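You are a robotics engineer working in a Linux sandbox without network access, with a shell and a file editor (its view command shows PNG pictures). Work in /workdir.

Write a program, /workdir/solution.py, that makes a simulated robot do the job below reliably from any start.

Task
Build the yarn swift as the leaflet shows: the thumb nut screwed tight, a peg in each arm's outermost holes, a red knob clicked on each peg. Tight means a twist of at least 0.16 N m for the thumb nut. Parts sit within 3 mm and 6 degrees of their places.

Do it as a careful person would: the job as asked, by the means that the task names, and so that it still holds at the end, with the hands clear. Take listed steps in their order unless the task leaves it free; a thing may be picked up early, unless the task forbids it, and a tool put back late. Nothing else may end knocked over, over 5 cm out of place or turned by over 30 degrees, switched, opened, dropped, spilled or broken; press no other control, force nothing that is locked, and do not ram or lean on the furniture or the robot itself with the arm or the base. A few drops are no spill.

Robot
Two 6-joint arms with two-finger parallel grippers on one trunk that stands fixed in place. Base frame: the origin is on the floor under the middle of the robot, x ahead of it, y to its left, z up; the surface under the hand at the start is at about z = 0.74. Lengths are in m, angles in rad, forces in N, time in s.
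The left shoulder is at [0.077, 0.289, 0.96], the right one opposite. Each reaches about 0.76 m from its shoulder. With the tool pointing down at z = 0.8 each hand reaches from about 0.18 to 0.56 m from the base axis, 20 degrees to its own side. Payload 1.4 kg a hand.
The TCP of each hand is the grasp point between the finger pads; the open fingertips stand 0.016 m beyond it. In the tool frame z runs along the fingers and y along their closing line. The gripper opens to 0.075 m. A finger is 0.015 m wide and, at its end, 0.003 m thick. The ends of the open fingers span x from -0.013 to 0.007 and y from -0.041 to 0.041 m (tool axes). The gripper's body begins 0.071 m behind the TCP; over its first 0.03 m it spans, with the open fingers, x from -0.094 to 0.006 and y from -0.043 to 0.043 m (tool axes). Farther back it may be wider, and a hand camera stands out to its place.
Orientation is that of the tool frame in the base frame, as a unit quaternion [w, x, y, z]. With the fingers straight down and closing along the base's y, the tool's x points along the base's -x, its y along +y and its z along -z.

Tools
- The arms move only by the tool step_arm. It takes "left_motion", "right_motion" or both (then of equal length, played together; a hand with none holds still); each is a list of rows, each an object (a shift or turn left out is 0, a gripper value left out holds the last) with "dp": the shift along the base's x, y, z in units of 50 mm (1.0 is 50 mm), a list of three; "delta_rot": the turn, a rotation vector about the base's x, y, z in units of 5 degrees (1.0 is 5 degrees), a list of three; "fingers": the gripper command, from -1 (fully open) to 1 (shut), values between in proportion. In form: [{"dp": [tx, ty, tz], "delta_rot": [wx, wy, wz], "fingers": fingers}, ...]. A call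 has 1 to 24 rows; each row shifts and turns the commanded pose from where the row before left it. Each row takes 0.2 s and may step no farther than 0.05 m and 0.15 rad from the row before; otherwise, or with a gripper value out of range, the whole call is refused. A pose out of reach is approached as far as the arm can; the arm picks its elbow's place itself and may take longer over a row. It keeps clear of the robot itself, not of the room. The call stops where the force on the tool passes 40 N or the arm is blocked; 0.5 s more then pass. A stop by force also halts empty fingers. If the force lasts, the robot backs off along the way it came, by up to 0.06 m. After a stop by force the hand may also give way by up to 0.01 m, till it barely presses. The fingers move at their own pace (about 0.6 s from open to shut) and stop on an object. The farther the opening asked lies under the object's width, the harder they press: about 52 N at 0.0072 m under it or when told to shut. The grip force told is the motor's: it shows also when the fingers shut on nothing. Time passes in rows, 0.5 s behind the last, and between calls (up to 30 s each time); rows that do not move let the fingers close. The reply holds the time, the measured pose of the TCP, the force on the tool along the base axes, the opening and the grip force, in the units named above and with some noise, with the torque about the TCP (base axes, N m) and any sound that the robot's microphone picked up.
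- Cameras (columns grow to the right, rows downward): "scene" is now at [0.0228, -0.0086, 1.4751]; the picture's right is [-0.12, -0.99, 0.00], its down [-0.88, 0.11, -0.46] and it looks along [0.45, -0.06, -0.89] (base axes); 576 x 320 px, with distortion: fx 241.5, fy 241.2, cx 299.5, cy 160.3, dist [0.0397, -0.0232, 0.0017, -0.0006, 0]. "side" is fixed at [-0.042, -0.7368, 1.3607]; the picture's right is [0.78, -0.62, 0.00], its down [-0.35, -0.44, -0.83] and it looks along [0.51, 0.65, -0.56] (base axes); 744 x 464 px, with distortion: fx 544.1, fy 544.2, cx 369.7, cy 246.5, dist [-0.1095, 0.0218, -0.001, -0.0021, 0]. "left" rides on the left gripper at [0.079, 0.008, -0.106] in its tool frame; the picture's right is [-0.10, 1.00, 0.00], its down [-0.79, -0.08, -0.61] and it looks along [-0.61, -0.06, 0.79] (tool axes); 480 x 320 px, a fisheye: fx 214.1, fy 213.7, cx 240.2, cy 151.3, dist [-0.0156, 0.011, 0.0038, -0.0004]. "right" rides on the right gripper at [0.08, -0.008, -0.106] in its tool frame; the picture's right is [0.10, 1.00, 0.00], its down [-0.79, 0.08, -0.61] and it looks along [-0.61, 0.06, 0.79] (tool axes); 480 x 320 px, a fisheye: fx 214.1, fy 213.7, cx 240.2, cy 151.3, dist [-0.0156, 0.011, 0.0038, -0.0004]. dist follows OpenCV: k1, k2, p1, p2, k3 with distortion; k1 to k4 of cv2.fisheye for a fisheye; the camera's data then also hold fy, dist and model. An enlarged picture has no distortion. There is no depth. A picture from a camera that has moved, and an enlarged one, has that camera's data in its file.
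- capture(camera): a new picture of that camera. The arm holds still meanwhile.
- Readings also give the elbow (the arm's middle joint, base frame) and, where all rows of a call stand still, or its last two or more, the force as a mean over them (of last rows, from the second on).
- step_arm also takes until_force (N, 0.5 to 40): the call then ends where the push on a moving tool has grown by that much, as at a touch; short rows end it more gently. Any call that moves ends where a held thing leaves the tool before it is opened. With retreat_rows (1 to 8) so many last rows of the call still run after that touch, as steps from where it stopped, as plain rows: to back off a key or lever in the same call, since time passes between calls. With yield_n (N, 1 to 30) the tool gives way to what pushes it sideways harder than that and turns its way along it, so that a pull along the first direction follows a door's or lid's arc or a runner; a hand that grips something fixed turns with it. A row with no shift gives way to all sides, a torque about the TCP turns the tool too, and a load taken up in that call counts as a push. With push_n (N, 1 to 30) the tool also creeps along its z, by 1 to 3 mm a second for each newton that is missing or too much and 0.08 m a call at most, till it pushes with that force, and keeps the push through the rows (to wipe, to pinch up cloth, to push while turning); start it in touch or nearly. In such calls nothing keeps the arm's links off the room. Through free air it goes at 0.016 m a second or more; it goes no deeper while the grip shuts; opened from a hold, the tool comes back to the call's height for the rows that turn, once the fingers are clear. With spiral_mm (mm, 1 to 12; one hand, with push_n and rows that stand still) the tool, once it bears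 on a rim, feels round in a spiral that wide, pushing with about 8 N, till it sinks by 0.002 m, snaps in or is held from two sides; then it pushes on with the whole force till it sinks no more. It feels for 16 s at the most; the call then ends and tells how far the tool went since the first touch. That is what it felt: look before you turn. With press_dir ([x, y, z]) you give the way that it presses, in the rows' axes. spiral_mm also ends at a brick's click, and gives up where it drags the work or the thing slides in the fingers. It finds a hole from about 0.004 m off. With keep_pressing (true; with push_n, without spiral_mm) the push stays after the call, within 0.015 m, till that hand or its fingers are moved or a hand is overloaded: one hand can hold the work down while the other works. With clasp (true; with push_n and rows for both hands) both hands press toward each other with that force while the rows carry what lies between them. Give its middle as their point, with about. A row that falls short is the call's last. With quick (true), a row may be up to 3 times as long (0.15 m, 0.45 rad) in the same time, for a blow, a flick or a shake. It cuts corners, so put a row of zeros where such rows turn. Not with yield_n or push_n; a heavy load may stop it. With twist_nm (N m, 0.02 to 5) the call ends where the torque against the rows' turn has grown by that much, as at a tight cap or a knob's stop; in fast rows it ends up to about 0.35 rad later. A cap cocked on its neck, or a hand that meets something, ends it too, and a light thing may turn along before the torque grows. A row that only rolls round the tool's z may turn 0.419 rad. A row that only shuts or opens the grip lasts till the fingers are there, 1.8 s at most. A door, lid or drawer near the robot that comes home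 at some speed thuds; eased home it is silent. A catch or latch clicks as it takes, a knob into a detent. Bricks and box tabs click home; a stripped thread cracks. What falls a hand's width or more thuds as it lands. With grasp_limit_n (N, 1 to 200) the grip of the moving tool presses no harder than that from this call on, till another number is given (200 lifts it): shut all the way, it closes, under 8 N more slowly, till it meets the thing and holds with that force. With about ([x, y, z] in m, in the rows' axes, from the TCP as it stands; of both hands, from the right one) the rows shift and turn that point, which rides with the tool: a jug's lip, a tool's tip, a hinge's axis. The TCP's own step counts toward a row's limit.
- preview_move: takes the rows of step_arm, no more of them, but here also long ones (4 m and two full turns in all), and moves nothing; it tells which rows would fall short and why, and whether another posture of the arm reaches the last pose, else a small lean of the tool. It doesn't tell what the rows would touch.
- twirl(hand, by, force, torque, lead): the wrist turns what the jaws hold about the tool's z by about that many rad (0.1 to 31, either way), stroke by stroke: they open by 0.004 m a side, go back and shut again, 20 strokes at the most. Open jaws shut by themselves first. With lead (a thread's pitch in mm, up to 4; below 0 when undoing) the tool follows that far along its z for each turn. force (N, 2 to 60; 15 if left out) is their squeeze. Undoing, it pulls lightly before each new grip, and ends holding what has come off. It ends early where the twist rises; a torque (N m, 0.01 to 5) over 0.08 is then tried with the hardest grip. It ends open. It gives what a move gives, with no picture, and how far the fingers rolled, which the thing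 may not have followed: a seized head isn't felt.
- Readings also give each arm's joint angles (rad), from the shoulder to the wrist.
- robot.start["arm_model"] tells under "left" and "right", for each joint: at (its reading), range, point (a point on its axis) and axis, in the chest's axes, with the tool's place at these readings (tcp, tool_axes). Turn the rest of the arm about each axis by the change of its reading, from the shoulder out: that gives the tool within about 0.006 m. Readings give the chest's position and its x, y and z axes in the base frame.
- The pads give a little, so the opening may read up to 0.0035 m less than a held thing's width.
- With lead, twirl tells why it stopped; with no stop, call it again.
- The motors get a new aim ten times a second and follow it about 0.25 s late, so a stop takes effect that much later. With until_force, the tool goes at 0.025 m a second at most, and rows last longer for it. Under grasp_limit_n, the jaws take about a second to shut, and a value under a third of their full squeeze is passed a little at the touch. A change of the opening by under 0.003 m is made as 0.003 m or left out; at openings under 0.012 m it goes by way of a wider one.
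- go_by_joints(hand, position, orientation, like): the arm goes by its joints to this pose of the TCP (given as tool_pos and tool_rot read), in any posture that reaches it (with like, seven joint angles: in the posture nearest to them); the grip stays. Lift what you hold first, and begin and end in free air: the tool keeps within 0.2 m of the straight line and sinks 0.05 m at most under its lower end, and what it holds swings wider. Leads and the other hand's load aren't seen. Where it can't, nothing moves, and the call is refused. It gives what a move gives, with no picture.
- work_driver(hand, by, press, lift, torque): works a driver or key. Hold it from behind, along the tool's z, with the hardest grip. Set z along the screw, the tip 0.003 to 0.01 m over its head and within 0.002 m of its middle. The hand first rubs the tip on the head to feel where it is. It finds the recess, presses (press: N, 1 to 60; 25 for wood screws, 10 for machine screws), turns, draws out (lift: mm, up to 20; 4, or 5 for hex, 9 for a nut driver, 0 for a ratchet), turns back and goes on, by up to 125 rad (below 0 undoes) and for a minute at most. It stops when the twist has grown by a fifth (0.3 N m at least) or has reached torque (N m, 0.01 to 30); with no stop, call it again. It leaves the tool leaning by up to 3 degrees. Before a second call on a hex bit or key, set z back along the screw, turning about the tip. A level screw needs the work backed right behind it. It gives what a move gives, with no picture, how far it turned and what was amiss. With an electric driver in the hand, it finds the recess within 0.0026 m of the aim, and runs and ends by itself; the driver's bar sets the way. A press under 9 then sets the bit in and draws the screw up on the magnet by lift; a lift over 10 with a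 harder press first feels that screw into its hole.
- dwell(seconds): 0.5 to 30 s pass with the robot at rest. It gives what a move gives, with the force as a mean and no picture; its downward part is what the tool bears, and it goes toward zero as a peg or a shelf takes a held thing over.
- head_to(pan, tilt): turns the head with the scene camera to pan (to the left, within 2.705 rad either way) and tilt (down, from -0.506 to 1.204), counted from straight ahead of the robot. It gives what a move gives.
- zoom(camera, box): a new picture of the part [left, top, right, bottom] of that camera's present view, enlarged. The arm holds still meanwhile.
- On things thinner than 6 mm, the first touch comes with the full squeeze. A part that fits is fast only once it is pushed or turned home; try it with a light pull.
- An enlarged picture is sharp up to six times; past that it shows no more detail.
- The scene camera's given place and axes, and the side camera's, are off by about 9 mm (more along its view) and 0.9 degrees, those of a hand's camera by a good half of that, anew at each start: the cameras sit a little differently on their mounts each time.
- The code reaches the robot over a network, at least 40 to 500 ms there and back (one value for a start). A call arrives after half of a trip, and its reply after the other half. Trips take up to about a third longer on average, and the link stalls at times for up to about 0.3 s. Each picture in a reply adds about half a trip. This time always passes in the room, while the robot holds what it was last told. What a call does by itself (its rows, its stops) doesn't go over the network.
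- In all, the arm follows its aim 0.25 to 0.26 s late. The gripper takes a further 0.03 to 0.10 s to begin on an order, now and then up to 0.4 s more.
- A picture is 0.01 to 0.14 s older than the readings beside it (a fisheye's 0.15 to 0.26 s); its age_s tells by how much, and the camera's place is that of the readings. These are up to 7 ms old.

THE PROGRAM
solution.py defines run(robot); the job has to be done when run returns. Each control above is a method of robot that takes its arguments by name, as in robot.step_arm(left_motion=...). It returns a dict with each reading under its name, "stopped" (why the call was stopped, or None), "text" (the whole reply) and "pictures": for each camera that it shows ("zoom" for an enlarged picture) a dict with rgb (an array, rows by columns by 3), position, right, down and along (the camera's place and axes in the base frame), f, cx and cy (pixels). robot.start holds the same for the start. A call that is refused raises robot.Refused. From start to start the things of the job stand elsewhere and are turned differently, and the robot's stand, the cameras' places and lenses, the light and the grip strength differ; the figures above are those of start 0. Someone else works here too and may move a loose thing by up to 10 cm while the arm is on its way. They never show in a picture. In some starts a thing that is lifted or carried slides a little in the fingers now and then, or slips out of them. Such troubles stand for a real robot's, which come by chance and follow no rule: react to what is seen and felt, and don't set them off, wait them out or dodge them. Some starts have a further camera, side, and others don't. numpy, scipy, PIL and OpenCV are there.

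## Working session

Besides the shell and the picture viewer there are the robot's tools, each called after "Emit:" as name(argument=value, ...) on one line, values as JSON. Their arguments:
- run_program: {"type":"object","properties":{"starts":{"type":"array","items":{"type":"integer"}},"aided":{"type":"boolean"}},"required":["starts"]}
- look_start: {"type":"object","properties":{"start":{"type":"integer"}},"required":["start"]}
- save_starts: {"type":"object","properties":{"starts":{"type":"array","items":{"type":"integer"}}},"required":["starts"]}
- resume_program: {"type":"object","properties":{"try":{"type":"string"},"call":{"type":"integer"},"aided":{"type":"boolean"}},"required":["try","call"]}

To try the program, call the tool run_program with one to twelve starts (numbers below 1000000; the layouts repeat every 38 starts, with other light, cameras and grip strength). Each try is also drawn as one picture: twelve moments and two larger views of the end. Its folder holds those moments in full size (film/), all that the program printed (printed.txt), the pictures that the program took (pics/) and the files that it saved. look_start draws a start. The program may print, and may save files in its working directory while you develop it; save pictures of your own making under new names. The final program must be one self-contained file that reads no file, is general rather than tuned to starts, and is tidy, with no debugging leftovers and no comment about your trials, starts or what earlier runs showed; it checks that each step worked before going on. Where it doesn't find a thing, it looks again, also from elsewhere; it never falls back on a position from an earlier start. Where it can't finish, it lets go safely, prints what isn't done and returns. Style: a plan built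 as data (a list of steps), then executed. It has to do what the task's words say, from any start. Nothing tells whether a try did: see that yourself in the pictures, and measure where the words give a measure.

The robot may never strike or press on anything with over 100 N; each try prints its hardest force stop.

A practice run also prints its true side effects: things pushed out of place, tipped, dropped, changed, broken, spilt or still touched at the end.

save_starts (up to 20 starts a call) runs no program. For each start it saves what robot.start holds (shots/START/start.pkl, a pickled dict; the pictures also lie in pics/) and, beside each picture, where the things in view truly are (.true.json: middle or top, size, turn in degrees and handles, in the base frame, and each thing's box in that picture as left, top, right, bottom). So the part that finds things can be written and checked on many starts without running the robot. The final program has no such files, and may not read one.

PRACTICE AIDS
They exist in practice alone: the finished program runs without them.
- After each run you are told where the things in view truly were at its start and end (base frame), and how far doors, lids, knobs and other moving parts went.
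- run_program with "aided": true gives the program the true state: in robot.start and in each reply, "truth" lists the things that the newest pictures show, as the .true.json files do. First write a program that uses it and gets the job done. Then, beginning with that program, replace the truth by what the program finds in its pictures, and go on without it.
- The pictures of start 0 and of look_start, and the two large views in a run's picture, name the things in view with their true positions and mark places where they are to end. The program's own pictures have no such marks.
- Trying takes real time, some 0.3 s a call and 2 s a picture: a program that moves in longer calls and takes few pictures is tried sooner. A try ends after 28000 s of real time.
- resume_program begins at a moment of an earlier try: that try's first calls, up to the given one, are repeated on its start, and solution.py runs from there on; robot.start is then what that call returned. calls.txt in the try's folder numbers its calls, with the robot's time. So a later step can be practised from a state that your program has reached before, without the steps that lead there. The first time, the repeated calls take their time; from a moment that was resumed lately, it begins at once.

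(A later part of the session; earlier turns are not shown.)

```bash
cd /workdir && cat src/g_hands.py
```

```text
# --------------------------------------------------------------------------- choosing grasps

DOWN = np.diag([-1.0, 1.0, -1.0])
PARK = (0.26, 0.37, 1.01)
# where a hand looks from, in the board's frame: x, y to its own side, and its turn inward
VANTAGES = ((-0.1, 0.22, 70), (-0.1, 0.08, 20), (-0.08, 0.33, 0), (-0.02, 0.25, -50))
LOOKOUTS = ((0.33, 0.3, 1.01), (0.36, 0.37, 1.01), (0.3, 0.39, 1.01), (0.43, 0.39, 1.01), (0.35, 0.24, 1.03))
# kind: width between the fingers, height of the fingertips over the part's underside
GRIPS = {**{kind: (0.030, 0.003) for kind in BARS}, "spacer": (0.040, 0.003), "washer": (0.034, 0.0015),
         "nut": (0.027, 0.005), "peg": (0.014, 0.045), "knob": (0.024, 0.0025)}
GAPE = 0.016                                              # room round a part between the open fingers
HOVER = pose(-Z * 0.05)                                   # from a grasp back to where the hand looks at it
Plan = namedtuple("Plan", "cost arm part stance at seat put", defaults=[None] * 6)


def grasp(kind, pitch, along=0.0):
    """The tool's pose in a part's frame; a pitch above zero leans the wrist back."""
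    height = GRIPS[kind][1] + 0.007 * (abs(np.cos(pitch)) + abs(np.sin(pitch)))
    return pose((along, 0, height), turn(-Y * pitch) @ DOWN) @ pose(-PADS)


@functools.cache
def grasps(kind, toppled):
    """Costs of the ways to hold a kind of part, and these ways."""
    if kind in BARS:
        offsets = {"foot": (38, 55, -38), "lower arm": (25, 35, -25, -35, -45)}.get(kind, (28, 38, -38, -48))
        ways = [(0.002 * pitch ** 2 + 0.02 * abs(along) + (along < 0), grasp(kind, pitch * DEG, along * MM))
                for pitch in range(-8, 33, 8) for along in offsets]
    else:
        ways = [(0.002 * (pitch - 8) ** 2 + 1.5 * (abs(pitch) > 40), grasp(kind, pitch * DEG))
                for pitch in range(-44, 45, 8)]
        ways += [(0.08 * pitch + 0.2 * back, grasp(kind, side * pitch * DEG, -side * back * MM))
                 for pitch in (*range(52, 93, 5), 102, 112, 122) for side in (1, -1) if toppled == 1
                 for back in ((4.5,) if kind == "peg" else (0, 3.5))]
    if toppled == 2:
        ways = [(cost, upended(kind) @ T) for cost, T in ways]
    if kind == "washer":                                  # on its post it can be taken deeper
        ways += [(cost - 1.5, shifted(T, -Z * 0.004)) for cost, T in ways]
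    part = Room([Body(kind, pose())])
    ways = [way for way in ways if part.gap(SHAPES["gripper"] + SHAPES["camera"], way[1]) > 0.004]
    return tuple(map(np.array, zip(*ways)))


def spins(kind):
    """The turns about its own z that leave a part looking the same."""
    return [flat(0, 0, 0, yaw) for yaw in np.arange(0, 360, 180 if kind in BARS else 15) * DEG]


def strain(arm, poses):
    """How awkward each tool pose is for an arm; inf where it is out of reach."""
    costs = np.full(poses.shape[:-2], np.inf)
    likely = (poses[..., 2, 2] < -0.4) & (arm.chain.distance(poses[..., :3, 3]) < 0.75)
    if likely.any():
        q, margin = arm.solve(poses[likely])
        room = np.maximum(np.minimum(q - arm.chain.low, arm.chain.high - q), 0.01)
        cost = 0.1 * q[:, 5] ** 2 + (0.05 / room).sum(1) + 0.3 / room[:, 2] + 4 * np.maximum(0.72 - room[:, 2], 0)
        cost += sum(3 * np.exp(-((q - bad) ** 2).sum(1) / 0.1) for bad in arm.shunned)
        cost[(margin < 0.06) | (room[:, 2] < 0.33)] = np.inf
        read_poses = arm.chain.forward(q)[0]
        for k in np.flatnonzero(np.isfinite(cost) & (read_poses[:, 0, 3] < 0.33)):
            if (SHAPES["platform"][0].gap(apply(read_poses[k], HAND_POINTS)) < PLATFORM_GAP).any():
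                cost[k] = np.inf
        costs[likely] = cost
    return costs


HAND_POINTS = np.vstack([solid.samples[::2] for solid in hand_solids(0.045)])
PLATFORM_GAP = np.where(HAND_POINTS[:, 0] > 0.05, 0.01, 0.021)       # the camera may come closer


@contextlib.contextmanager
def supposing(body, T):
    before = body.T
    body.place(T)
    try:
        yield
    finally:
        body.place(before)


class Hands(Bench):
    """Getting about without touching anything."""

    def room(self, *but, arm=None):
        """What a hand has to keep off; given an arm, the other hand is part of it."""
        things = [body for body in self.around() if body not in but]
        things += [Body("backdrop", board.T) for board in self.all("board")] + [self.trunk]
        for other in self.arms:
            if arm not in (None, other):
                things.append(Body("gripper", other.T))
                things[-1].solids = hand_solids(other.opening, other.load)
        return Room(things)

    def clutter(self, *but, above=0.003):
        """A function that tells how far points are, seen from above, from what stands on the board."""
        points = np.vstack([solid.samples for solid in self.room(*but).solids])
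        tree = cKDTree(points[points[:, 2] > TOP + above, :2])
        return lambda where: tree.query(np.asarray(where)[..., :2])[0]

    def travel(self, arm, goal, grip=None):
        """Goes to a tool pose by a way that is lifted, and bent, just enough to clear everything."""
        q, margin = arm.solve(goal)
        if margin[0] < 0:
            raise Setback(f"the {arm.hand} hand does not reach that far")
        solids, room = hand_solids(max(arm.opening, grip or 0), arm.load), self.room(arm=arm)
        ends, arm.goal = arm.forward(np.array([arm.q, q[0]]))[0], q[0]
        allowed = np.array([room.gap(solids, T) - 0.002 for T in ends])
        leeway = min(0.015, room.wrist_gap(arm, np.array([arm.q, arm.goal])) - 0.002)

        def better(best, corners):
            """Of two ways, the one that lacks the smaller share of the clearance it should have."""
            path = arm.sweep(*corners, arm.goal, pace=0.015)
            lack = max(0.0, (leeway - room.wrist_gap(arm, path)) / 0.02)
            for T in arm.forward(path)[0]:
                away = np.linalg.norm(ends[:, :3, 3] - T[:3, 3], axis=1)
                need = min(0.018, *(allowed + 0.2 * np.maximum(away - 0.03, 0)))
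                lack = max(lack, (need - room.gap(solids, T, need)) / (max(need, 0) + 0.004))
                if lack >= best[0]:
                    return best
            return lack, corners

        heights, best, chance = ends[:, 2, 3], (np.inf,), np.random.default_rng(len(arm.shunned))
        ladders = [arm.rungs(end, int((heights.max() + 0.22 - z) / 0.02)) for end, z in zip((arm.q, arm.goal), heights)]
        for level in np.arange(heights.min(), heights.max() + 0.2, 0.02):
            if best[0] > 0:
                best = better(best, [rungs[max(0, round((level - z) / 0.02))] for rungs, z in zip(ladders, heights)])
        best = best[0], np.linspace(*best[1], 3)
        for _ in range(300):
            if best[0] > 0.15:
                bend = chance.normal(0, chance.choice([0.04, 0.12]), (3, 6)) * (chance.random((3, 1)) < 0.5)
                best = better(best, np.clip(best[1] + bend, arm.chain.low + 0.04, arm.chain.high - 0.04))
        if best[0] > 0.6:
            raise Setback(f"the {arm.hand} hand finds no clear way")
        reply = arm.follow(arm.sweep(*best[1], arm.goal), grip)
        if reply["stopped"] or np.linalg.norm(arm.T[:3, 3] - goal[:3, 3]) > 0.025:
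            raise Setback(f"the {arm.hand} hand did not arrive")

    def park(self, but=None):
        """Takes the hands out of the way."""
        for arm in self.arms:
            place = np.array((0.36, 0.3, 1.0) if arm.load and arm.load.kind in BARS else PARK) * [1, arm.side, 1]
            if arm is not but and np.linalg.norm(arm.T[:3, 3] - place) > 0.04:
                self.travel(arm, pose(place, turn(Z * arm.chain.bearing(place)) @ DOWN))

    def watcher(self, arm, point):
        """Aims the other hand's camera at a point from the side; gives that hand, if it can."""
        other = self.arms[arm is self.arms[0]]
        ways = np.array([pose(place, turn(Z * (np.arctan2(*(point - place)[1::-1]) + other.side * aside))
                              @ turn(-Y * 20 * DEG) @ DOWN)
                         for place in np.array(LOOKOUTS) * [1, other.side, 1] for aside in (0, 0.35, 0.7)])
        eyes = (ways @ other.mount)[:, :3, 3]
        alike = unit(eyes - point) @ unit((arm.T @ arm.mount)[:3, 3] - point)
        costs = strain(other, ways) + 5 * np.abs(np.linalg.norm(eyes - point, axis=1) - 0.45) + 3 * alike ** 4
        room, hand = self.room(arm=other), Body("gripper", pose())
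        hand.solids = hand_solids(arm.opening)
        for k in np.argsort(costs)[:np.isfinite(costs).sum() * (other.load is None)]:
            hidden = cast([(hand, shifted(arm.T, -eyes[k] - Z * 0.02))], unit(point - eyes[k])[None])[0][0]
            if (hidden > np.linalg.norm(point - eyes[k]) - 0.02 and room.gap(hand_solids(OPEN), ways[k], 0.06) > 0.05
                    and room.wrist_gap(other, other.solve(ways[k])[0]) > 0.02):
                self.travel(other, ways[k], OPEN)
                self.look(other)
                return other
        return None

    def view_from(self, arm, x, y, inward):
        """Takes an empty hand high over the board and gives what its camera shows."""
        place = apply(self.one("board").T, (x, arm.side * y, 0.18))
        place[0] = max(place[0], 0.3)
        ways = np.array([pose(place, turn(-Z * arm.side * inward * DEG) @ turn(-Y * pitch * DEG) @ DOWN)
                         for pitch in (0, 10, 20, 30)])
        self.park(but=arm)
        self.travel(arm, ways[np.isfinite(strain(arm, ways)).argmax()], OPEN)
        if arm.calibrated:
            return self.look(arm, place * [1, 1, 0] + Z * TOP, self.swift())
        sight, arm.calibrated = self.calibrate(arm), True
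        return sight

    def take_stock(self):
        """Takes the hands away, follows a swift that has moved and forgets parts that are gone."""
        self.park()
        sight = self.overview()
        self.adjust(sight, self.around(), self.swift() + self.built("peg"), 0.11)
        for part in self.bodies[1:]:
            if (part.kind in ("peg", "knob") or not part.base and not part.riders) and part in self.bodies:
                if Search(sight, self.around()).gain(part)[1] < -0.03 and part.support < 0.3:
                    self.forget(part)

    def glean(self, sight, arm, due):
        """Adds the missing parts that a sight shows: in their seats, if they are due, or loose."""
        for kind in (due, "knob") if due else ():
            for base, seat in self.seats(kind):
                if kind in self.missing():
                    part = Search(sight, self.around(arm)).trial(kind, inv(self.bodies[0].T) @ base.T @ seat)
                    if (part.support > 0.65 and part.seen > 10 and part.total > 15
                            and np.linalg.norm(part.p - (base.T @ seat)[:3, 3]) < 0.005):
                        part.mount(base, spun_like(seat, inv(base.T) @ part.T) if kind == "lower arm" else seat)
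                        self.bodies.append(part)
        self.bodies += Search(sight, self.around(arm), self.phantoms).find(self.missing())
        return sight, arm

    def survey(self, due=None):
        """Looks for all parts whose place is not known, from more and more viewpoints."""
        self.park()
        sights = [self.glean(self.overview(), None, due)]
        for vantage, arm in itertools.product(VANTAGES, self.arms):
            if arm.load is None and (self.missing() or not arm.calibrated):
                with contextlib.suppress(Setback):
                    sights.append(self.glean(self.view_from(arm, *vantage), arm, due))
        for (phantoms, sure), (sight, arm) in itertools.product(((self.phantoms, 0.3), ((), 0.5)), sights):
            self.bodies += Search(sight, self.around(arm), phantoms).find(self.missing(), sure)

    @staticmethod
    def first_clear(arm, poses, starts, costs, opening, room):
        """The cheapest of some tool poses that the hand can come to from its start."""
        solids = hand_solids(opening)
        for k in np.argsort(costs)[:np.isfinite(costs).sum()]:
            way = (starts[k] - poses[k])[:3, 3]
            if (all(room.gap(solids, shifted(poses[k], way * t), 0.002) > 0.0012 for t in (0, 0.25, 0.6, 1))
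                    and room.wrist_gap(arm, arm.solve([poses[k], starts[k]])[0]) > 0.015):
                return costs[k], k
        return np.inf, 0

    def best_put(self, arm, puts, costs, opening, entry, room):
        """The easiest of some tool poses to come down to from the height entry."""
        starts = nudged(puts, np.r_[Z * (entry + 0.02), 0, 0, 0])
        return self.first_clear(arm, puts, starts, costs + strain(arm, np.array([puts, starts])).sum(0), opening, room)

    @staticmethod
    def places(kind, seats, leans):
        """All poses that put a part on one of the seats: their costs, seats' numbers and poses.

        A part that is laid down had best have its top toward the robot.
        """
        corners, found = np.vstack([solid.corners for solid in SHAPES[kind]]), []
        for lean in leans:
            R, laid = turn(Y * lean * DEG), max(abs(lean), leans[0]) > 45
            leaning = pose((-R[0, 2] * extent(kind)[1] / 2, 0, -(corners @ R[2]).min()), R)
            for (k, (cost, T)), spin in itertools.product(enumerate(seats), spins(kind)):
                put = T @ spin @ leaning
                found.append((cost + 0.003 * (abs(lean) - leans[0]) ** 2 + 3 * laid * (1 + put[0, 2]), k, put))
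        return map(np.array, zip(*found))

    @staticmethod
    def stances(part):
        """All poses that a part may be taken to have, and the hand's extra roll: with costs."""
        if part.kind in BARS:
            return [(0.01 * roll ** 2, part.T @ spin,
                     pose(Z * 0.02 * abs(np.sin(roll * DEG)), turn(X * roll * DEG)))
                    for spin in spins(part.kind) for roll in (0, 5, -5, 10, -10, 14, -14, 18, -18)]
        ends, middle = [part.T], Z * extent(part.kind)[1] / 2
        if part.kind == "spacer" and part.toppled:
            ends.append(part.T @ upended(part.kind))
        stances = [(0, T @ spin, pose()) for T in ends for spin in spins(part.kind)]
        if part.askew and not part.toppled:               # the closing fingers right it
            stances += [(8 * abs(roll), T, turned(pose(), X * roll, middle)) for _, T, _ in stances
                        for roll in -np.arcsin(T[2, 1]) * np.array([0.5, 1]) if abs(roll) > 5 * DEG]
        return stances

    def choose(self, part, seats, entry, leans=(0,)):
        """The easiest way to take a part and put it on one of the seats, (cost, pose) pairs,
        coming down from the height entry."""
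        best, room, width = Plan(np.inf), self.room(part), GRIPS[part.kind][0]
        above = Room(self.bodies[:1] + [body for body in self.swift()[1:] if body is not part])
        if not seats or above.gap(part.solids, shifted(part.T, Z * (0.066 - extent(part.kind)[1] / 2))) < 0.006:
            return best
        grasp_costs, ways = grasps(part.kind, part.toppled)
        place_costs, numbers, places = self.places(part.kind, seats, leans)
        stance_costs, stances, rolls = map(np.array, zip(*self.stances(part)))
        picks = (stances @ rolls)[None] @ ways[:, None]
        for arm in self.arms:
            pick_costs = grasp_costs[:, None] + stance_costs + strain(arm, np.array([picks, picks @ HOVER])).sum(0)
            for g in np.argsort(pick_costs.min(1)):
                if pick_costs[g].min() + place_costs.min() + 0.7 >= best.cost:
                    break
                put_cost, k = self.best_put(arm, places @ ways[g], place_costs, width + 0.012, entry, room)
                if put_cost + pick_costs[g].min() < best.cost:
                    pick_cost, j = self.first_clear(arm, picks[g], picks[g] @ HOVER, pick_costs[g], width + GAPE, room)
                    if put_cost + pick_cost < best.cost:
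                        best = Plan(put_cost + pick_cost, arm, part, stances[j], picks[g, j], numbers[k], places[k])
        return best

    def choose_put(self, arm, seats, entry, leans=(0,)):
        """The easiest pose on one of the seats for the part that a hand holds."""
        costs, numbers, places = self.places(arm.load.kind, seats, leans)
        cost, k = self.best_put(arm, places @ inv(arm.load.T), costs, arm.opening + 0.012, entry, self.room())
        return Plan(cost, arm, arm.load, seat=numbers[k], put=places[k])

    def free_spots(self, part, near):
        """A few places on the board where a part is in nobody's way and easy to take."""
        clutter, board = self.clutter(part), self.one("board").T
        radius = extent(part.kind)[0] + 0.035 * (part.kind == "peg")
        hubs = [foot.p for foot in self.all("foot") if foot is not part]
        length = max(0, np.ptp(np.vstack([solid.corners for solid in part.solids])[:, 0]) / 2 - radius)
        line = np.linspace(-length, length, 13)[:, None] * X
        spots = []
        for x, y, yaw in itertools.product(np.arange(-0.11, 0.15, 0.04), np.arange(-0.36, 0.37, 0.04),
                                           np.arange(0, 180, 15 if part.kind in BARS else 180) * DEG):
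            T = board @ flat(x, y, 0, yaw)
            points, local = apply(T, line), apply(flat(x, y, 0, yaw), line)[:, :2] / MM
            gap = clutter(points).min() - radius
            if gap > 0.014 and T[0, 3] > 0.25 and ((local > MAT[:, 0]) & (local < MAT[:, 1])).all():
                reach = min(arm.chain.distance(T[:3, 3]) for arm in self.arms)
                spots.append((3 * np.linalg.norm(T[:3, 3] - near) + 15 * abs(reach - 0.33)
                              + 100 * max(0, 0.035 - gap)
                              + sum(40 * max(0, 0.23 - np.linalg.norm(T[:3, 3] - hub)) for hub in hubs), T))
        return sorted(spots, key=lambda spot: spot[0])[:12 if part.kind in BARS else 3]
```

```bash
cd /workdir && cat src/d_arm.py; cat w.py; cat v.sh; cat tru.py slip.py
```

```text
# --------------------------------------------------------------------------- the arms

FRICTION = np.array([7, 26, 18, 22, 18, 18]) * 1e-3      # how far a moving joint trails its aim
LAG = np.array([-FRICTION, FRICTION])                    # the same, going either way
SCATTER = np.array([1.5, 4, 4, 3, 3, 4]) * 1e-3          # how much a joint's stop scatters
STIFFNESS = np.array([80, 80, 80, 10, 10, 10])           # N m for each rad that a joint trails
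OPEN = 0.075


class Setback(Exception):
    """A step did not go as it should."""


class Chain:
    """The six joints of one arm."""

    def __init__(self, model, chest):
        used = [k for k, (low, high) in enumerate(model["range"]) if high > low]
        self.home = np.array(model["at"])[used]
        self.low, self.high = np.array(model["range"])[used].T
        self.points = apply(chest, np.array(model["point"])[used])
        self.axes = unit(np.array(model["axis"])[used] @ chest[:3, :3].T)
        self.tool = chest @ pose(model["tcp"], squared(np.array(model["tool_axes"]).T))
        upper, fore = unit(np.diff(self.points[1:4], axis=0))
        self.low[1:3] = -0.2, self.home[2] - np.arccos(upper @ fore) + 0.1

    def links(self, q):
        """Tool poses, and each joint's axis and place, for rows of joint angles."""
        q = np.atleast_2d(q)
        T = np.tile(np.eye(4), (len(q), 1, 1))
        axes, points = np.zeros((2, len(q), 6, 3))
        for k, (axis, point) in enumerate(zip(self.axes, self.points)):
            axes[:, k], points[:, k] = T[:, :3, :3] @ axis, T[:, :3, :3] @ point + T[:, :3, 3]
            step = np.tile(np.eye(4), (len(q), 1, 1))
            step[:, :3, :3] = Rotation.from_rotvec((q[:, k:k + 1] - self.home[k]) * axis).as_matrix()
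            step[:, :3, 3] = point - step[:, :3, :3] @ point
            T = T @ step
        return T @ self.tool, axes, points

    def forward(self, q):
        """Tool poses and Jacobians for rows of joint angles."""
        T, axes, points = self.links(q)
        J = np.concatenate([np.cross(axes, T[:, None, :3, 3] - points), axes], 2)
        return T, J.transpose(0, 2, 1)

    def solve(self, goals, seed=None, offset=0.0):
        """Readings for tool poses, and how far each stays from its limits (-1: no reach)."""
        goals = np.reshape(goals, (-1, 4, 4))
        q = np.tile(self.home if seed is None else seed, (len(goals), 1))
        if seed is None:
            q[:, 0] += (self.bearing(goals[:, :3, 3]) - self.bearing(self.points[3])) * self.axes[0, 2]
            q[:, 5] = 0
        for _ in range(25):
            T, J = self.forward(q + offset)
            error = pose_errors(goals, T)
            if np.abs(error).max() < 2e-5:
                break
            Jt = J.transpose(0, 2, 1)
            step = (Jt @ np.linalg.solve(J @ Jt + 2e-5 * np.eye(6), error[..., None]))[..., 0]
            q = np.clip(q + step / np.maximum(1, np.abs(step).max(1, keepdims=True) / 0.5),
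                        self.low, self.high)
        margin = np.minimum(q - self.low, self.high - q).min(1)
        return q, np.where(np.abs(error).max(1) < 1e-3, margin, -1.0)

    def bearing(self, points):
        away = np.asarray(points)[..., :2] - self.points[0, :2]
        return np.arctan2(away[..., 1], away[..., 0])

    def distance(self, point):
        return np.linalg.norm((point - self.points[0])[..., :2], axis=-1)


class Arm:
    """One arm: its readings, what they are off by, and moves that allow for friction.

    Joint angles are always those that are read; poses are always true ones.
    """

    def __init__(self, robot, hand):
        start = robot.start
        chest = pose(start["chest position"], squared(np.array(start["chest axes"]).T))
        self.robot, self.hand, self.chain = robot, hand, Chain(start["arm_model"][hand], chest)
        self.q, self.load, self.lag = self.chain.home, None, LAG
        self.side, self.error, self.heard, self.shut = np.sign(self.chain.points[0, 1]), np.zeros(12), "", False
        self.goal, self.shunned = None, []                # where it went last, and where things went wrong
        self.doubt = np.diag(np.r_[0.02, 0.02, 0.03, [0.05] * 3, 0.012, 0.012, 0.004, [0.01] * 3] ** 2)
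        self.note(start)
        self.aim, self.adrift, self.looked, self.calibrated = self.q.copy(), False, None, False
        self.lens = View(start["pictures"][hand])
        self.mount = inv(self.reading) @ self.lens.T

    def note(self, reply):
        w, *xyz = reply[self.hand + "_tool_rot"]
        self.reading = pose(reply[self.hand + "_tool_pos"], Rotation.from_quat([*xyz, w]).as_matrix())
        self.q = self.chain.solve(self.reading, self.q)[0][0]
        self.opening, self.twist = reply[self.hand + "_opening"], reply[self.hand + "_torque"][2]
        self.heard += str(reply.get("heard") or "")
        return reply

    def forward(self, q):
        T, J = self.chain.forward(q + self.error[:6])
        return nudged(T, self.error[6:]), J

    def solve(self, goals, seed=None):
        return self.chain.solve(nudged(np.reshape(goals, (-1, 4, 4)), -self.error[6:]), seed,
                                self.error[:6])

    @property
    def T(self):
        return self.forward(self.q)[0][0]

    def since_look(self):
        """How far the joints have gone since the hand was last seen, at most 1; 4 before that."""
        return 4.0 if self.looked is None else min(1.0, np.abs(self.q - self.looked).max())

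    def correct(self, T):
        """Shares what the tool is seen to be off by between the joints and a local remainder."""
        moved = min(1.0, self.since_look())
        self.doubt[6:, 6:] += spread(0.5 + 2 * moved, 0.1 + 0.4 * moved)
        poses, J = self.forward(self.q)
        H = np.c_[J[0], np.eye(6)]
        gain = self.doubt @ H.T @ np.linalg.inv(H @ self.doubt @ H.T)
        self.doubt -= gain @ H @ self.doubt
        for _ in range(2):
            self.error += gain @ pose_errors(T[None], self.T[None])[0]
        self.looked = self.q.copy()

    def rows(self, aims, grip=None):
        """Rows that take the commanded pose through these joint angles."""
        poses = self.chain.forward(np.vstack([self.aim, aims]))[0]
        rows = []
        for step in pose_errors(poses[1:], poses[:-1]):
            count = int(max(np.linalg.norm(step[:3]) / 0.049, np.linalg.norm(step[3:]) / 0.148)) + 1
            row = {"dp": (step[:3] / count / 0.05).tolist(),
                   "delta_rot": (step[3:] / count / (5 * DEG)).tolist()}
            if grip is not None:
                row["fingers"] = float(np.clip(1 - 2 * grip / OPEN, -1, 1))
            rows += [row] * count
        return rows

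    def send(self, aims, grip=None, **options):
        aims = np.clip(aims, self.chain.low - 0.02, self.chain.high - 0.004)
        rows = self.rows(aims, grip)
        self.aim, self.shut = aims[-1].copy(), self.shut if grip is None else grip == 0
        for first in range(0, len(rows), 24):
            reply = self.note(self.robot.step_arm(
                **{self.hand + "_motion": rows[first:first + 24]}, **options))
            if reply["stopped"] or any(key.startswith(self.hand + " hand out") for key in reply):
                self.aim, self.adrift = self.q.copy(), True
                break
        if self.load is not None and self.opening < 0.006:
            kind, self.load = self.load.kind, None
            raise Setback(f"the {kind} has left the fingers")
        return reply

    def allowance(self, way):
        """How far ahead to aim joints that go down (-1), stand (0) or go up (1)."""
        return np.choose(way + 1, [self.lag[0], self.lag.mean(0), self.lag[1]])

    def follow(self, path, grip=None, free=True, push=0.0, **options):
        """Goes through joint angles, each joint aimed ahead by what its friction takes,
        and by what makes the tool press down with the force push.

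        After a move in free air, what is left over goes into the next moves' allowance.
        """
        first, last, way, aims = self.q, self.q.copy(), np.zeros(6, int), []
        for q in path:
            moves = np.abs(q - last) > 1e-3
            way[moves], last[moves] = np.sign(q - last)[moves], q[moves]
            aims.append(last + self.allowance(way))
        aims = list(aims - np.reshape(push, (-1, 1)) * self.forward(np.array(path))[1][:, 2] / STIFFNESS)
        adrift, self.adrift = self.adrift, False
        reply = self.send(aims + aims[-1:] * 2, grip, **options)
        if free and not self.adrift:
            if adrift:
                self.aim += self.q - last
            else:
                stuck = np.abs(self.q - first) < 0.3 * np.abs(last - first)
                left = np.clip(last - self.q, -0.03, 0.03) + stuck * way * SCATTER
                share = 0.5 * np.abs(way) + 0.2 * np.array([-way, way])
                self.lag = np.clip(self.lag + share * left, LAG - 0.06, LAG + 0.06)
        self.adrift |= adrift and not free
        return reply

    def press(self, force):
        """Pushes from where the tool stands; what gives way takes about 1 N a mm off the force."""
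        give = force @ self.forward(self.q)[1][0][:3] / STIFFNESS
        aim = self.q + give + self.allowance((np.sign(give) * (np.abs(give) > 0.004)).astype(int))
        return self.send([self.aim + (aim - self.aim) * t for t in (1 / 3, 2 / 3, 1, 1)])

    def relax(self):
        return self.follow([self.q], free=False)

    def rungs(self, q, count):
        """Joint angles that lift the tool from q in steps of 2 cm; it leans where a joint ends."""
        found, weights = [q], np.array([1, 1, 1, 0.15, 0.15, 0.15])[:, None]
        for _ in range(count):
            A = np.vstack([weights * self.forward(q)[1][0], 0.01 * np.eye(6)])
            room = np.minimum(self.chain.low + 0.07 - q, -1e-6), np.maximum(self.chain.high - 0.07 - q, 1e-6)
            q = q + lsq_linear(A, np.r_[0.02 * Z, np.zeros(9)], room).x
            found.append(q)
        return found

    def line(self, *goals, pace=0.03):
        """Joint angles along straight lines through tool poses."""
        poses = [self.T]
        for goal in goals:
            T, error = poses[-1], pose_errors(goal[None], poses[-1][None])[0]
            count = int(max(np.linalg.norm(error[:3]), 0.3 * np.linalg.norm(error[3:])) / pace) + 1
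            poses += [nudged(T, error * t / count) for t in range(1, count + 1)]
        q, margin = self.solve(poses[1:], self.q)
        if margin.min() < 0:
            raise Setback(f"the {self.hand} hand does not reach that far")
        return q

    def sweep(self, *corners, pace=0.04):
        """Joint angles, a row's length apart, along straight lines through the corners."""
        path = [self.q]
        for corner in corners:
            q = path[-1]
            poses = self.chain.forward(q + np.linspace(0, 1, 9)[:, None] * (corner - q))[0]
            steps = pose_errors(poses[1:], poses[:-1])
            count = int(8 * max(np.linalg.norm(steps[:, :3], axis=1).max(),
                                0.29 * np.linalg.norm(steps[:, 3:], axis=1).max()) / pace) + 1
            path += [q + (corner - q) * t / count for t in range(1, count + 1)]
        return np.array(path[1:])

    def move(self, *goals, pace=0.03, **options):
        return self.follow(self.line(*goals, pace=pace), **options)

    def grip(self, opening, **options):
        return self.send([self.aim], opening, **options)

    def trim(self, goal, point, slack, rounds=6):
        """Nudges those joints that best bring a point of the tool to its place at the goal.

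        slack holds, as rows, shifts and turns of about the size that may be left over.
        Gives what is left over in those units.
        """
        weight, at, lag = np.linalg.inv(slack).T, pose(point), self.lag
        for attempt in range(rounds + 1):
            T, J = (a[0] for a in self.forward(self.q))
            J[:3] += np.cross(J[3:].T, T[:3, :3] @ point).T
            A, error = weight @ J, weight @ pose_errors((goal @ at)[None], (T @ at)[None])[0]
            if np.abs(error).max() < 1 or attempt == rounds:
                break
            choices = []
            for chosen in map(np.array, itertools.product((False, True), repeat=6)):
                if chosen.any():
                    step = np.zeros(6)
                    step[chosen] = np.linalg.lstsq(A[:, chosen], error, rcond=None)[0]
                    scatter = ((A * SCATTER)[:, chosen] ** 2).sum() * (0.3 if attempt < rounds - 3 else 1)
                    choices.append((((error - A @ step) ** 2).sum() + 0.3 * np.abs(step / 0.05).sum()
                                    + scatter, step))
            cost, step = min(choices, key=lambda choice: choice[0])
            if cost > error @ error:
                break
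            self.follow([self.q + step])
        if np.abs(error).max() > 2:                       # held up by something else than friction
            self.lag = lag
        return np.abs(error).max()
import traceback,os
NAMES={'foot':'swift foot','cross foot':'cross foot','spacer':'swift spacer','washer':'thrust washer','nut':'thumb nut','peg':'swift peg','knob':'peg knob','lower arm':'swift arm','upper arm':'swift arm'}
DEPTH=[0]; REC=[None]; T00=time.time()
def ncall(): return BASE[0]+len(REC[0].log)
TRACE=open('trace.txt','w',buffering=1); _print=print
def say(*a): TRACE.write('%4d '%ncall()+' '*DEPTH[0]+' '.join(str(x) for x in a)+'\n')
def print(*a,**k):
    s=' '.join(str(x) for x in a); TRACE.write(s+'\n')
    if not s.startswith(('####','==')): _print('%4d'%ncall(),s[:200])
def brief(x):
    if isinstance(x,Arm): return x.hand
    if isinstance(x,Body): return '%s@%s'%(x.kind,np.round(x.p*1000).astype(int).tolist())
    if isinstance(x,Plan):
        if x.cost==np.inf: return 'NOPLAN'
        if x.stance is None: return 'put c%.1f'%x.cost
        G=inv(x.stance)@x.at; z=G[:3,2]
        return '<c%.1f %s %s pitch %d along %d roll %d tilt %d>'%(x.cost,x.arm.hand,brief(x.part),round(np.degrees(np.arctan2(z[0],-z[2]))),apply(G,PADS)[0]*1000,np.degrees(np.arcsin(G[2,1])),tilt_of(x.part.T)/DEG)
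    if isinstance(x,(float,np.floating)): return '%.3f'%x
    if isinstance(x,(bool,int,str,np.bool_)): return str(x)
    return ''
def traced(cls,name,result=False):
    f=getattr(cls,name)
    def g(s,*a,**k):
        say(name,*[brief(x) for x in a]); DEPTH[0]+=1
        try: out=f(s,*a,**k)
        finally: DEPTH[0]-=1
        if result: say(' ->',name,brief(out))
        return out
    setattr(cls,name,g)
for n in 'take push_arms slide_down press_peg press_knob'.split(): traced(Fitter,n,True)
for n in 'let_go set_down put_aside relocate turn_arms line_up insert screw'.split(): traced(Fitter,n)
for n in 'survey view_from watcher'.split(): traced(Hands,n)
for n in 'inspect forget'.split(): traced(Bench,n)
for n in 'recover give_up'.split(): traced(Builder,n)
def terr(body,arm):
    tru=[r.get('truth') for n,k,r in REC[0].log[-2:] if r.get('truth')]
    T=arm.T@body.T if body.carried else body.T
    h=0.09 if body.kind=='foot' else extent(body.kind)[1]
    c=apply(T,Z*h/2); ts=[t for x in tru for t in x if t['name']==NAMES.get(body.kind) and 'centre' in t]
    if not ts: return ''
    t=min(ts,key=lambda t:np.linalg.norm(t['centre']-c)); s='E%s'%np.round((c-t['centre'])*1000).astype(int).tolist()
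    if body.kind in BARS and 'yaw' in t: s+='y%.0f'%(wrap(yaw_of(T)-t['yaw']*DEG,np.pi)/DEG)
    if 'tilt' in t: s+='t%.0f/%.0f'%(tilt_of(T)/DEG,min(t['tilt'],180-t['tilt']))
    return s.replace(' ','')
def short(v): return '['+' '.join('%.1f'%x for x in v).replace('-0.0','0').replace('0.0','0')+']' if np.abs(v).max()<9.95 else '['+' '.join('%.0f'%x for x in v)+']'
def shown(sight,bodies):
    if not OVERLAYS: return
    ims=[overlay(sight,bodies,k,1,step=4) for k in range(len(sight.views))]
    H=max(i.shape[0] for i in ims); im=np.hstack([np.pad(i,((0,H-i.shape[0]),(0,0),(0,0))) for i in ims])
    Image.fromarray(im).save('o%04d.jpg'%ncall(),quality=90)
_look=Bench.look
def _look2(b,arm,close=None,free=(),wide=False):
    old=[x.T.copy() for x in free]; T0=arm.T; keep=[]; sh=b.shoot
    if STATES: pre=io.BytesIO(); _P(pre).dump((b,(arm,close,list(free),wide)))
    b.shoot=lambda *a,**k:(keep.append(sh(*a,**k)),keep[-1])[1]
    try: return _look(b,arm,close,free,wide)
    finally:
        del b.shoot
        if STATES: open('look%04d.pkl'%ncall(),'wb').write(pre.getvalue())
        if keep:
            shown(keep[0],b.around(arm))
            say('look',short(err(arm.T,T0)),'board %.2f'%b.bodies[0].support,*['| %s %s %.2f/%d %s'%(x.kind,short(untwist(inv(o)@x.T)*np.r_[[1000]*3,[57.3]*3]),x.support,x.seen,terr(x,arm)) for x,o in zip(free,old)])
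Bench.look=_look2
_cross=Bench.cross_look
def _cross2(b,arm,other,base):
    old=arm.load.T.copy(); keep=[]; fit=Sight.fit
    if STATES: pre=io.BytesIO(); _P(pre).dump((b,(arm,other,base)))
    Sight.fit=lambda s,bodies,*a,**k:(keep.append((s,bodies)),fit(s,bodies,*a,**k))[1]
    try: _cross(b,arm,other,base)
    finally: Sight.fit=fit
    if STATES: open('cross%04d.pkl'%ncall(),'wb').write(pre.getvalue())
    s,bodies=keep[-1]; t=bodies[-1]; shown(s,bodies)
    say('cross',short(untwist(inv(old)@inv(arm.T)@t.T)*np.r_[[1000]*3,[57.3]*3]),'%.2f/%d'%(t.support,t.seen),terr(t,arm),'base %.2f/%d'%(base.support,base.seen),terr(base,arm),'' if not np.allclose(old,arm.load.T) else 'IGNORED')
Bench.cross_look=_cross2
_press=Arm.press
def _press2(a,f):
    T=a.T; r=_press(a,f); say('press',short(f),'went',short(err(a.T,T)),'F',short(np.array(r[a.hand+'_force']))); return r
Arm.press=_press2
_cal=Bench.calibrate
def _cal2(b,arm):
    m=arm.mount; s=_cal(b,arm); shown(s,b.around(arm)); say('calibrate',arm.hand,fmt(inv(m)@arm.mount),'off',short(err(arm.T,arm.reading))); return s
Bench.calibrate=_cal2
_ov=Bench.overview
def _ov2(b):
    s=_ov(b); shown(s,b.around()); return s
Bench.overview=_ov2
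_find=Search.find
def _find2(s,kinds,sure=0.55):
    out=_find(s,kinds,sure)
    if kinds: say('find',sure,*['| %s t%d %.2f %s'%(brief(x),tilt_of(x.T)/DEG,x.support,terr(x,None)) for x in out],'MISSING' if len(out)<len(kinds) else '')
    return out
Search.find=_find2
_send=Arm.send
def _send2(a,aims,grip=None,**k):
    n=len(REC[0].log)
    try: return _send(a,aims,grip,**k)
    finally:
        for _,kk,r in REC[0].log[n:]:
            odd={x:r[x] for x in r if x=='heard' or (x=='stopped' and r[x]) or 'hand out' in x or 'leant' in x or 'touch' in x}
            odd.update({l:'' for l in r.get('text','').split('\n') if ': ' not in l and l.strip() and not l.startswith('Pic')})
            if odd: say('!!',a.hand,str(odd)[:200])
        if grip is not None and len(aims)==1: say('grip',brief(float(grip)),'->%.4f'%a.opening)
Arm.send=_send2
_follow=Arm.follow
def _follow2(a,path,grip=None,free=True,push=0.0,**k):
    r=_follow(a,path,grip,free,push,**k)
    if not free: say('push' if push else 'soft',push or '','short of goal',short(err(a.forward(path[-1])[0][0],a.T)),'F',short(np.array(r[a.hand+'_force'])),'tz %.2f'%a.twist,'open %.4f'%a.opening)
    return r
Arm.follow=_follow2
_trim=Arm.trim
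def _trim2(a,goal,point,slack,rounds=6):
    n=ncall(); e0=err(goal@pose(point),a.T@pose(point)); out=_trim(a,goal,point,slack,rounds)
    say('trim',ncall()-n,'x',short(e0),'->',short(err(goal@pose(point),a.T@pose(point))),'left %.1f'%out); return out
Arm.trim=_trim2
_travel=Hands.travel
def _travel2(b,arm,goal,grip=None):
    pre=io.BytesIO(); _P(pre).dump((b,(arm,goal,grip)))
    try: _travel(b,arm,goal,grip)
    except Setback: open('travel%04d.pkl'%ncall(),'wb').write(pre.getvalue()); raise
    say('travel',arm.hand,np.round(goal[:3,3]*1000).astype(int).tolist(),'off',short(err(goal,arm.T)))
Hands.travel=_travel2
class Stop(BaseException): pass
_run=run
def run(robot):
    global Builder
    r=REC[0]=Rec(robot); made=Builder
    if RESUME:
        b,_=restore(r,*RESUME); factory=lambda r:b
        class Old: start=pickle.load(open('/workdir/shots/0/start.pkl','rb'))
        fresh=made(Old)
        for x,y in [(b,fresh)]+list(zip(b.arms,fresh.arms))+[(x,Body(x.kind,pose())) for x in b.bodies+[a.load for a in b.arms if a.load]]:
            for k,v in vars(y).items(): vars(x).setdefault(k,v)
    else: factory=made
    done=[0]
    for k,(name,action,*a) in enumerate(PLAN):
        def step(b,*a,action=action,name=name,k=k):
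            globals()['Builder']=made
            if ncall()>done[0]:
                done[0]=ncall(); checkpoint(b,'real %.0fs'%(time.time()-T00))
            if k>=UNTIL or ncall()>MAXCALLS: raise Stop()
            n=ncall(); action(b,*a)
            if ncall()>n: print('#### done:',name,ncall()-n,'calls')
        PLAN[k]=(name,step,*a)
    done[0]=BASE[0]; Builder=factory
    global TRIES; TRIES=min(TRIES,MAXTRIES)
    try: _run(r)
    except Stop: print('stopped')
    except Exception: traceback.print_exc(file=sys.stdout)
    finally:
        for n,k,x in r.log:
            for p in x.get('pictures',{}).values(): p['rgb']=cv2.imencode('.png',np.asarray(p['rgb']))[1] if SAVEPICS else None
        r.save(); print('total calls',ncall(),'real %.0fs'%(time.time()-T00),'cpu %.0f'%time.process_time(),{k:round(v) for k,v in SPENT.items()})
import sys
#!/bin/bash
# v.sh RUN FROM TO [grep] : log lines for calls FROM..TO, free-body details shortened
d=$(ls -d /workdir/runs/$1*|head -1); f=$d/trace.txt; [ -f $f ] || f=$d/printed.txt
awk -v a=$2 -v b=$3 '{ if ($1 ~ /^[0-9]+$/) n=$1; if (n>=a && n<=b) print }' $f | sed -e 's/short of goal //' -e 's/lower arm/LA/g' -e 's/upper arm/UA/g' -e 's/cross foot/CF/g' | grep -E "${4:-.}" | cut -c1-${W:-220}
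"""tru.py RUN FROM TO names.. : true poses of the things nearest to the moving hand, call by call"""
exec(open('dev.py').read())
import sys,re
d=sorted(glob.glob('runs/%s*'%sys.argv[1]))[0]; st,log=pickle.load(open(d+'/log.pkl','rb'))
m=re.findall(r"^RESUME=\('[^']*', ?(\d+)\)",open(d+'/solution.py').read(),re.M); base=int(m[-1]) if m else 0
p=None
for i,(n,k,r) in enumerate(log,base+1):
    if n=='step_arm': h='left' if 'left_motion' in k else 'right'; p=np.array(r[h+'_tool_pos'])
    if int(sys.argv[2])<=i<=int(sys.argv[3]) and n=='step_arm':
        out=[]
        for name in sys.argv[4:]:
            ts=[t for t in r.get('truth',[]) if name in t['name'] and 'centre' in t]
            if ts: t=min(ts,key=lambda t:np.linalg.norm(t['centre']-p)); out.append('%s %s t%d y%d'%(name,np.round(np.array(t['centre'])*1000).astype(int).tolist(),t['tilt'],t['yaw']))
        print(i,'F',np.round(r[h+'_force']).astype(int).tolist(),*out,r.get('heard',''))
exec(open('dev.py').read())
import sys
for d in sys.argv[1:]:
  for d in sorted(glob.glob('runs/%s*'%d)):
    st,l=pickle.load(open(d+'/log.pkl','rb')); held={}
    print(d)
    for i,(n,k,x) in enumerate(l):
        if 'left_opening' not in x: continue
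        for h in('left','right'):
            T=q2T(x,h); ts=[t for t in x.get('truth',[]) if 'centre' in t and t['name'] in('cross foot','swift spacer','thrust washer','thumb nut','swift peg','peg knob','swift arm','swift foot')]
            if x[h+'_gripper_force']>15 and x[h+'_opening']>.006 and ts:
                t=min(ts,key=lambda t:np.linalg.norm(t['centre']-T[:3,3])) if h not in held else min([t for t in ts if t['name']==held[h][0]] or ts,key=lambda t:np.linalg.norm(t['centre']-T[:3,3]))
                p=apply(inv(T),t['centre'])*1000
                held.setdefault(h,(t['name'],i,[]))[2].append((p,t['tilt'],T[2,:3]))
            elif h in held:
                nm,i0,ps=held.pop(h); P=np.array([p[0] for p in ps]); j=np.flatnonzero(np.abs(np.diff(P,axis=0)).max(1)>1.6)
                if nm!='thumb nut' or len(j): print(' ',i0,h,nm,len(ps),'up in tool',np.round(ps[0][2],2),'start',np.round(P[0]),[(int(a)+1,np.round(P[a+1]-P[a]).astype(int).tolist(),ps[a+1][1]-ps[a][1]) for a in j])
```

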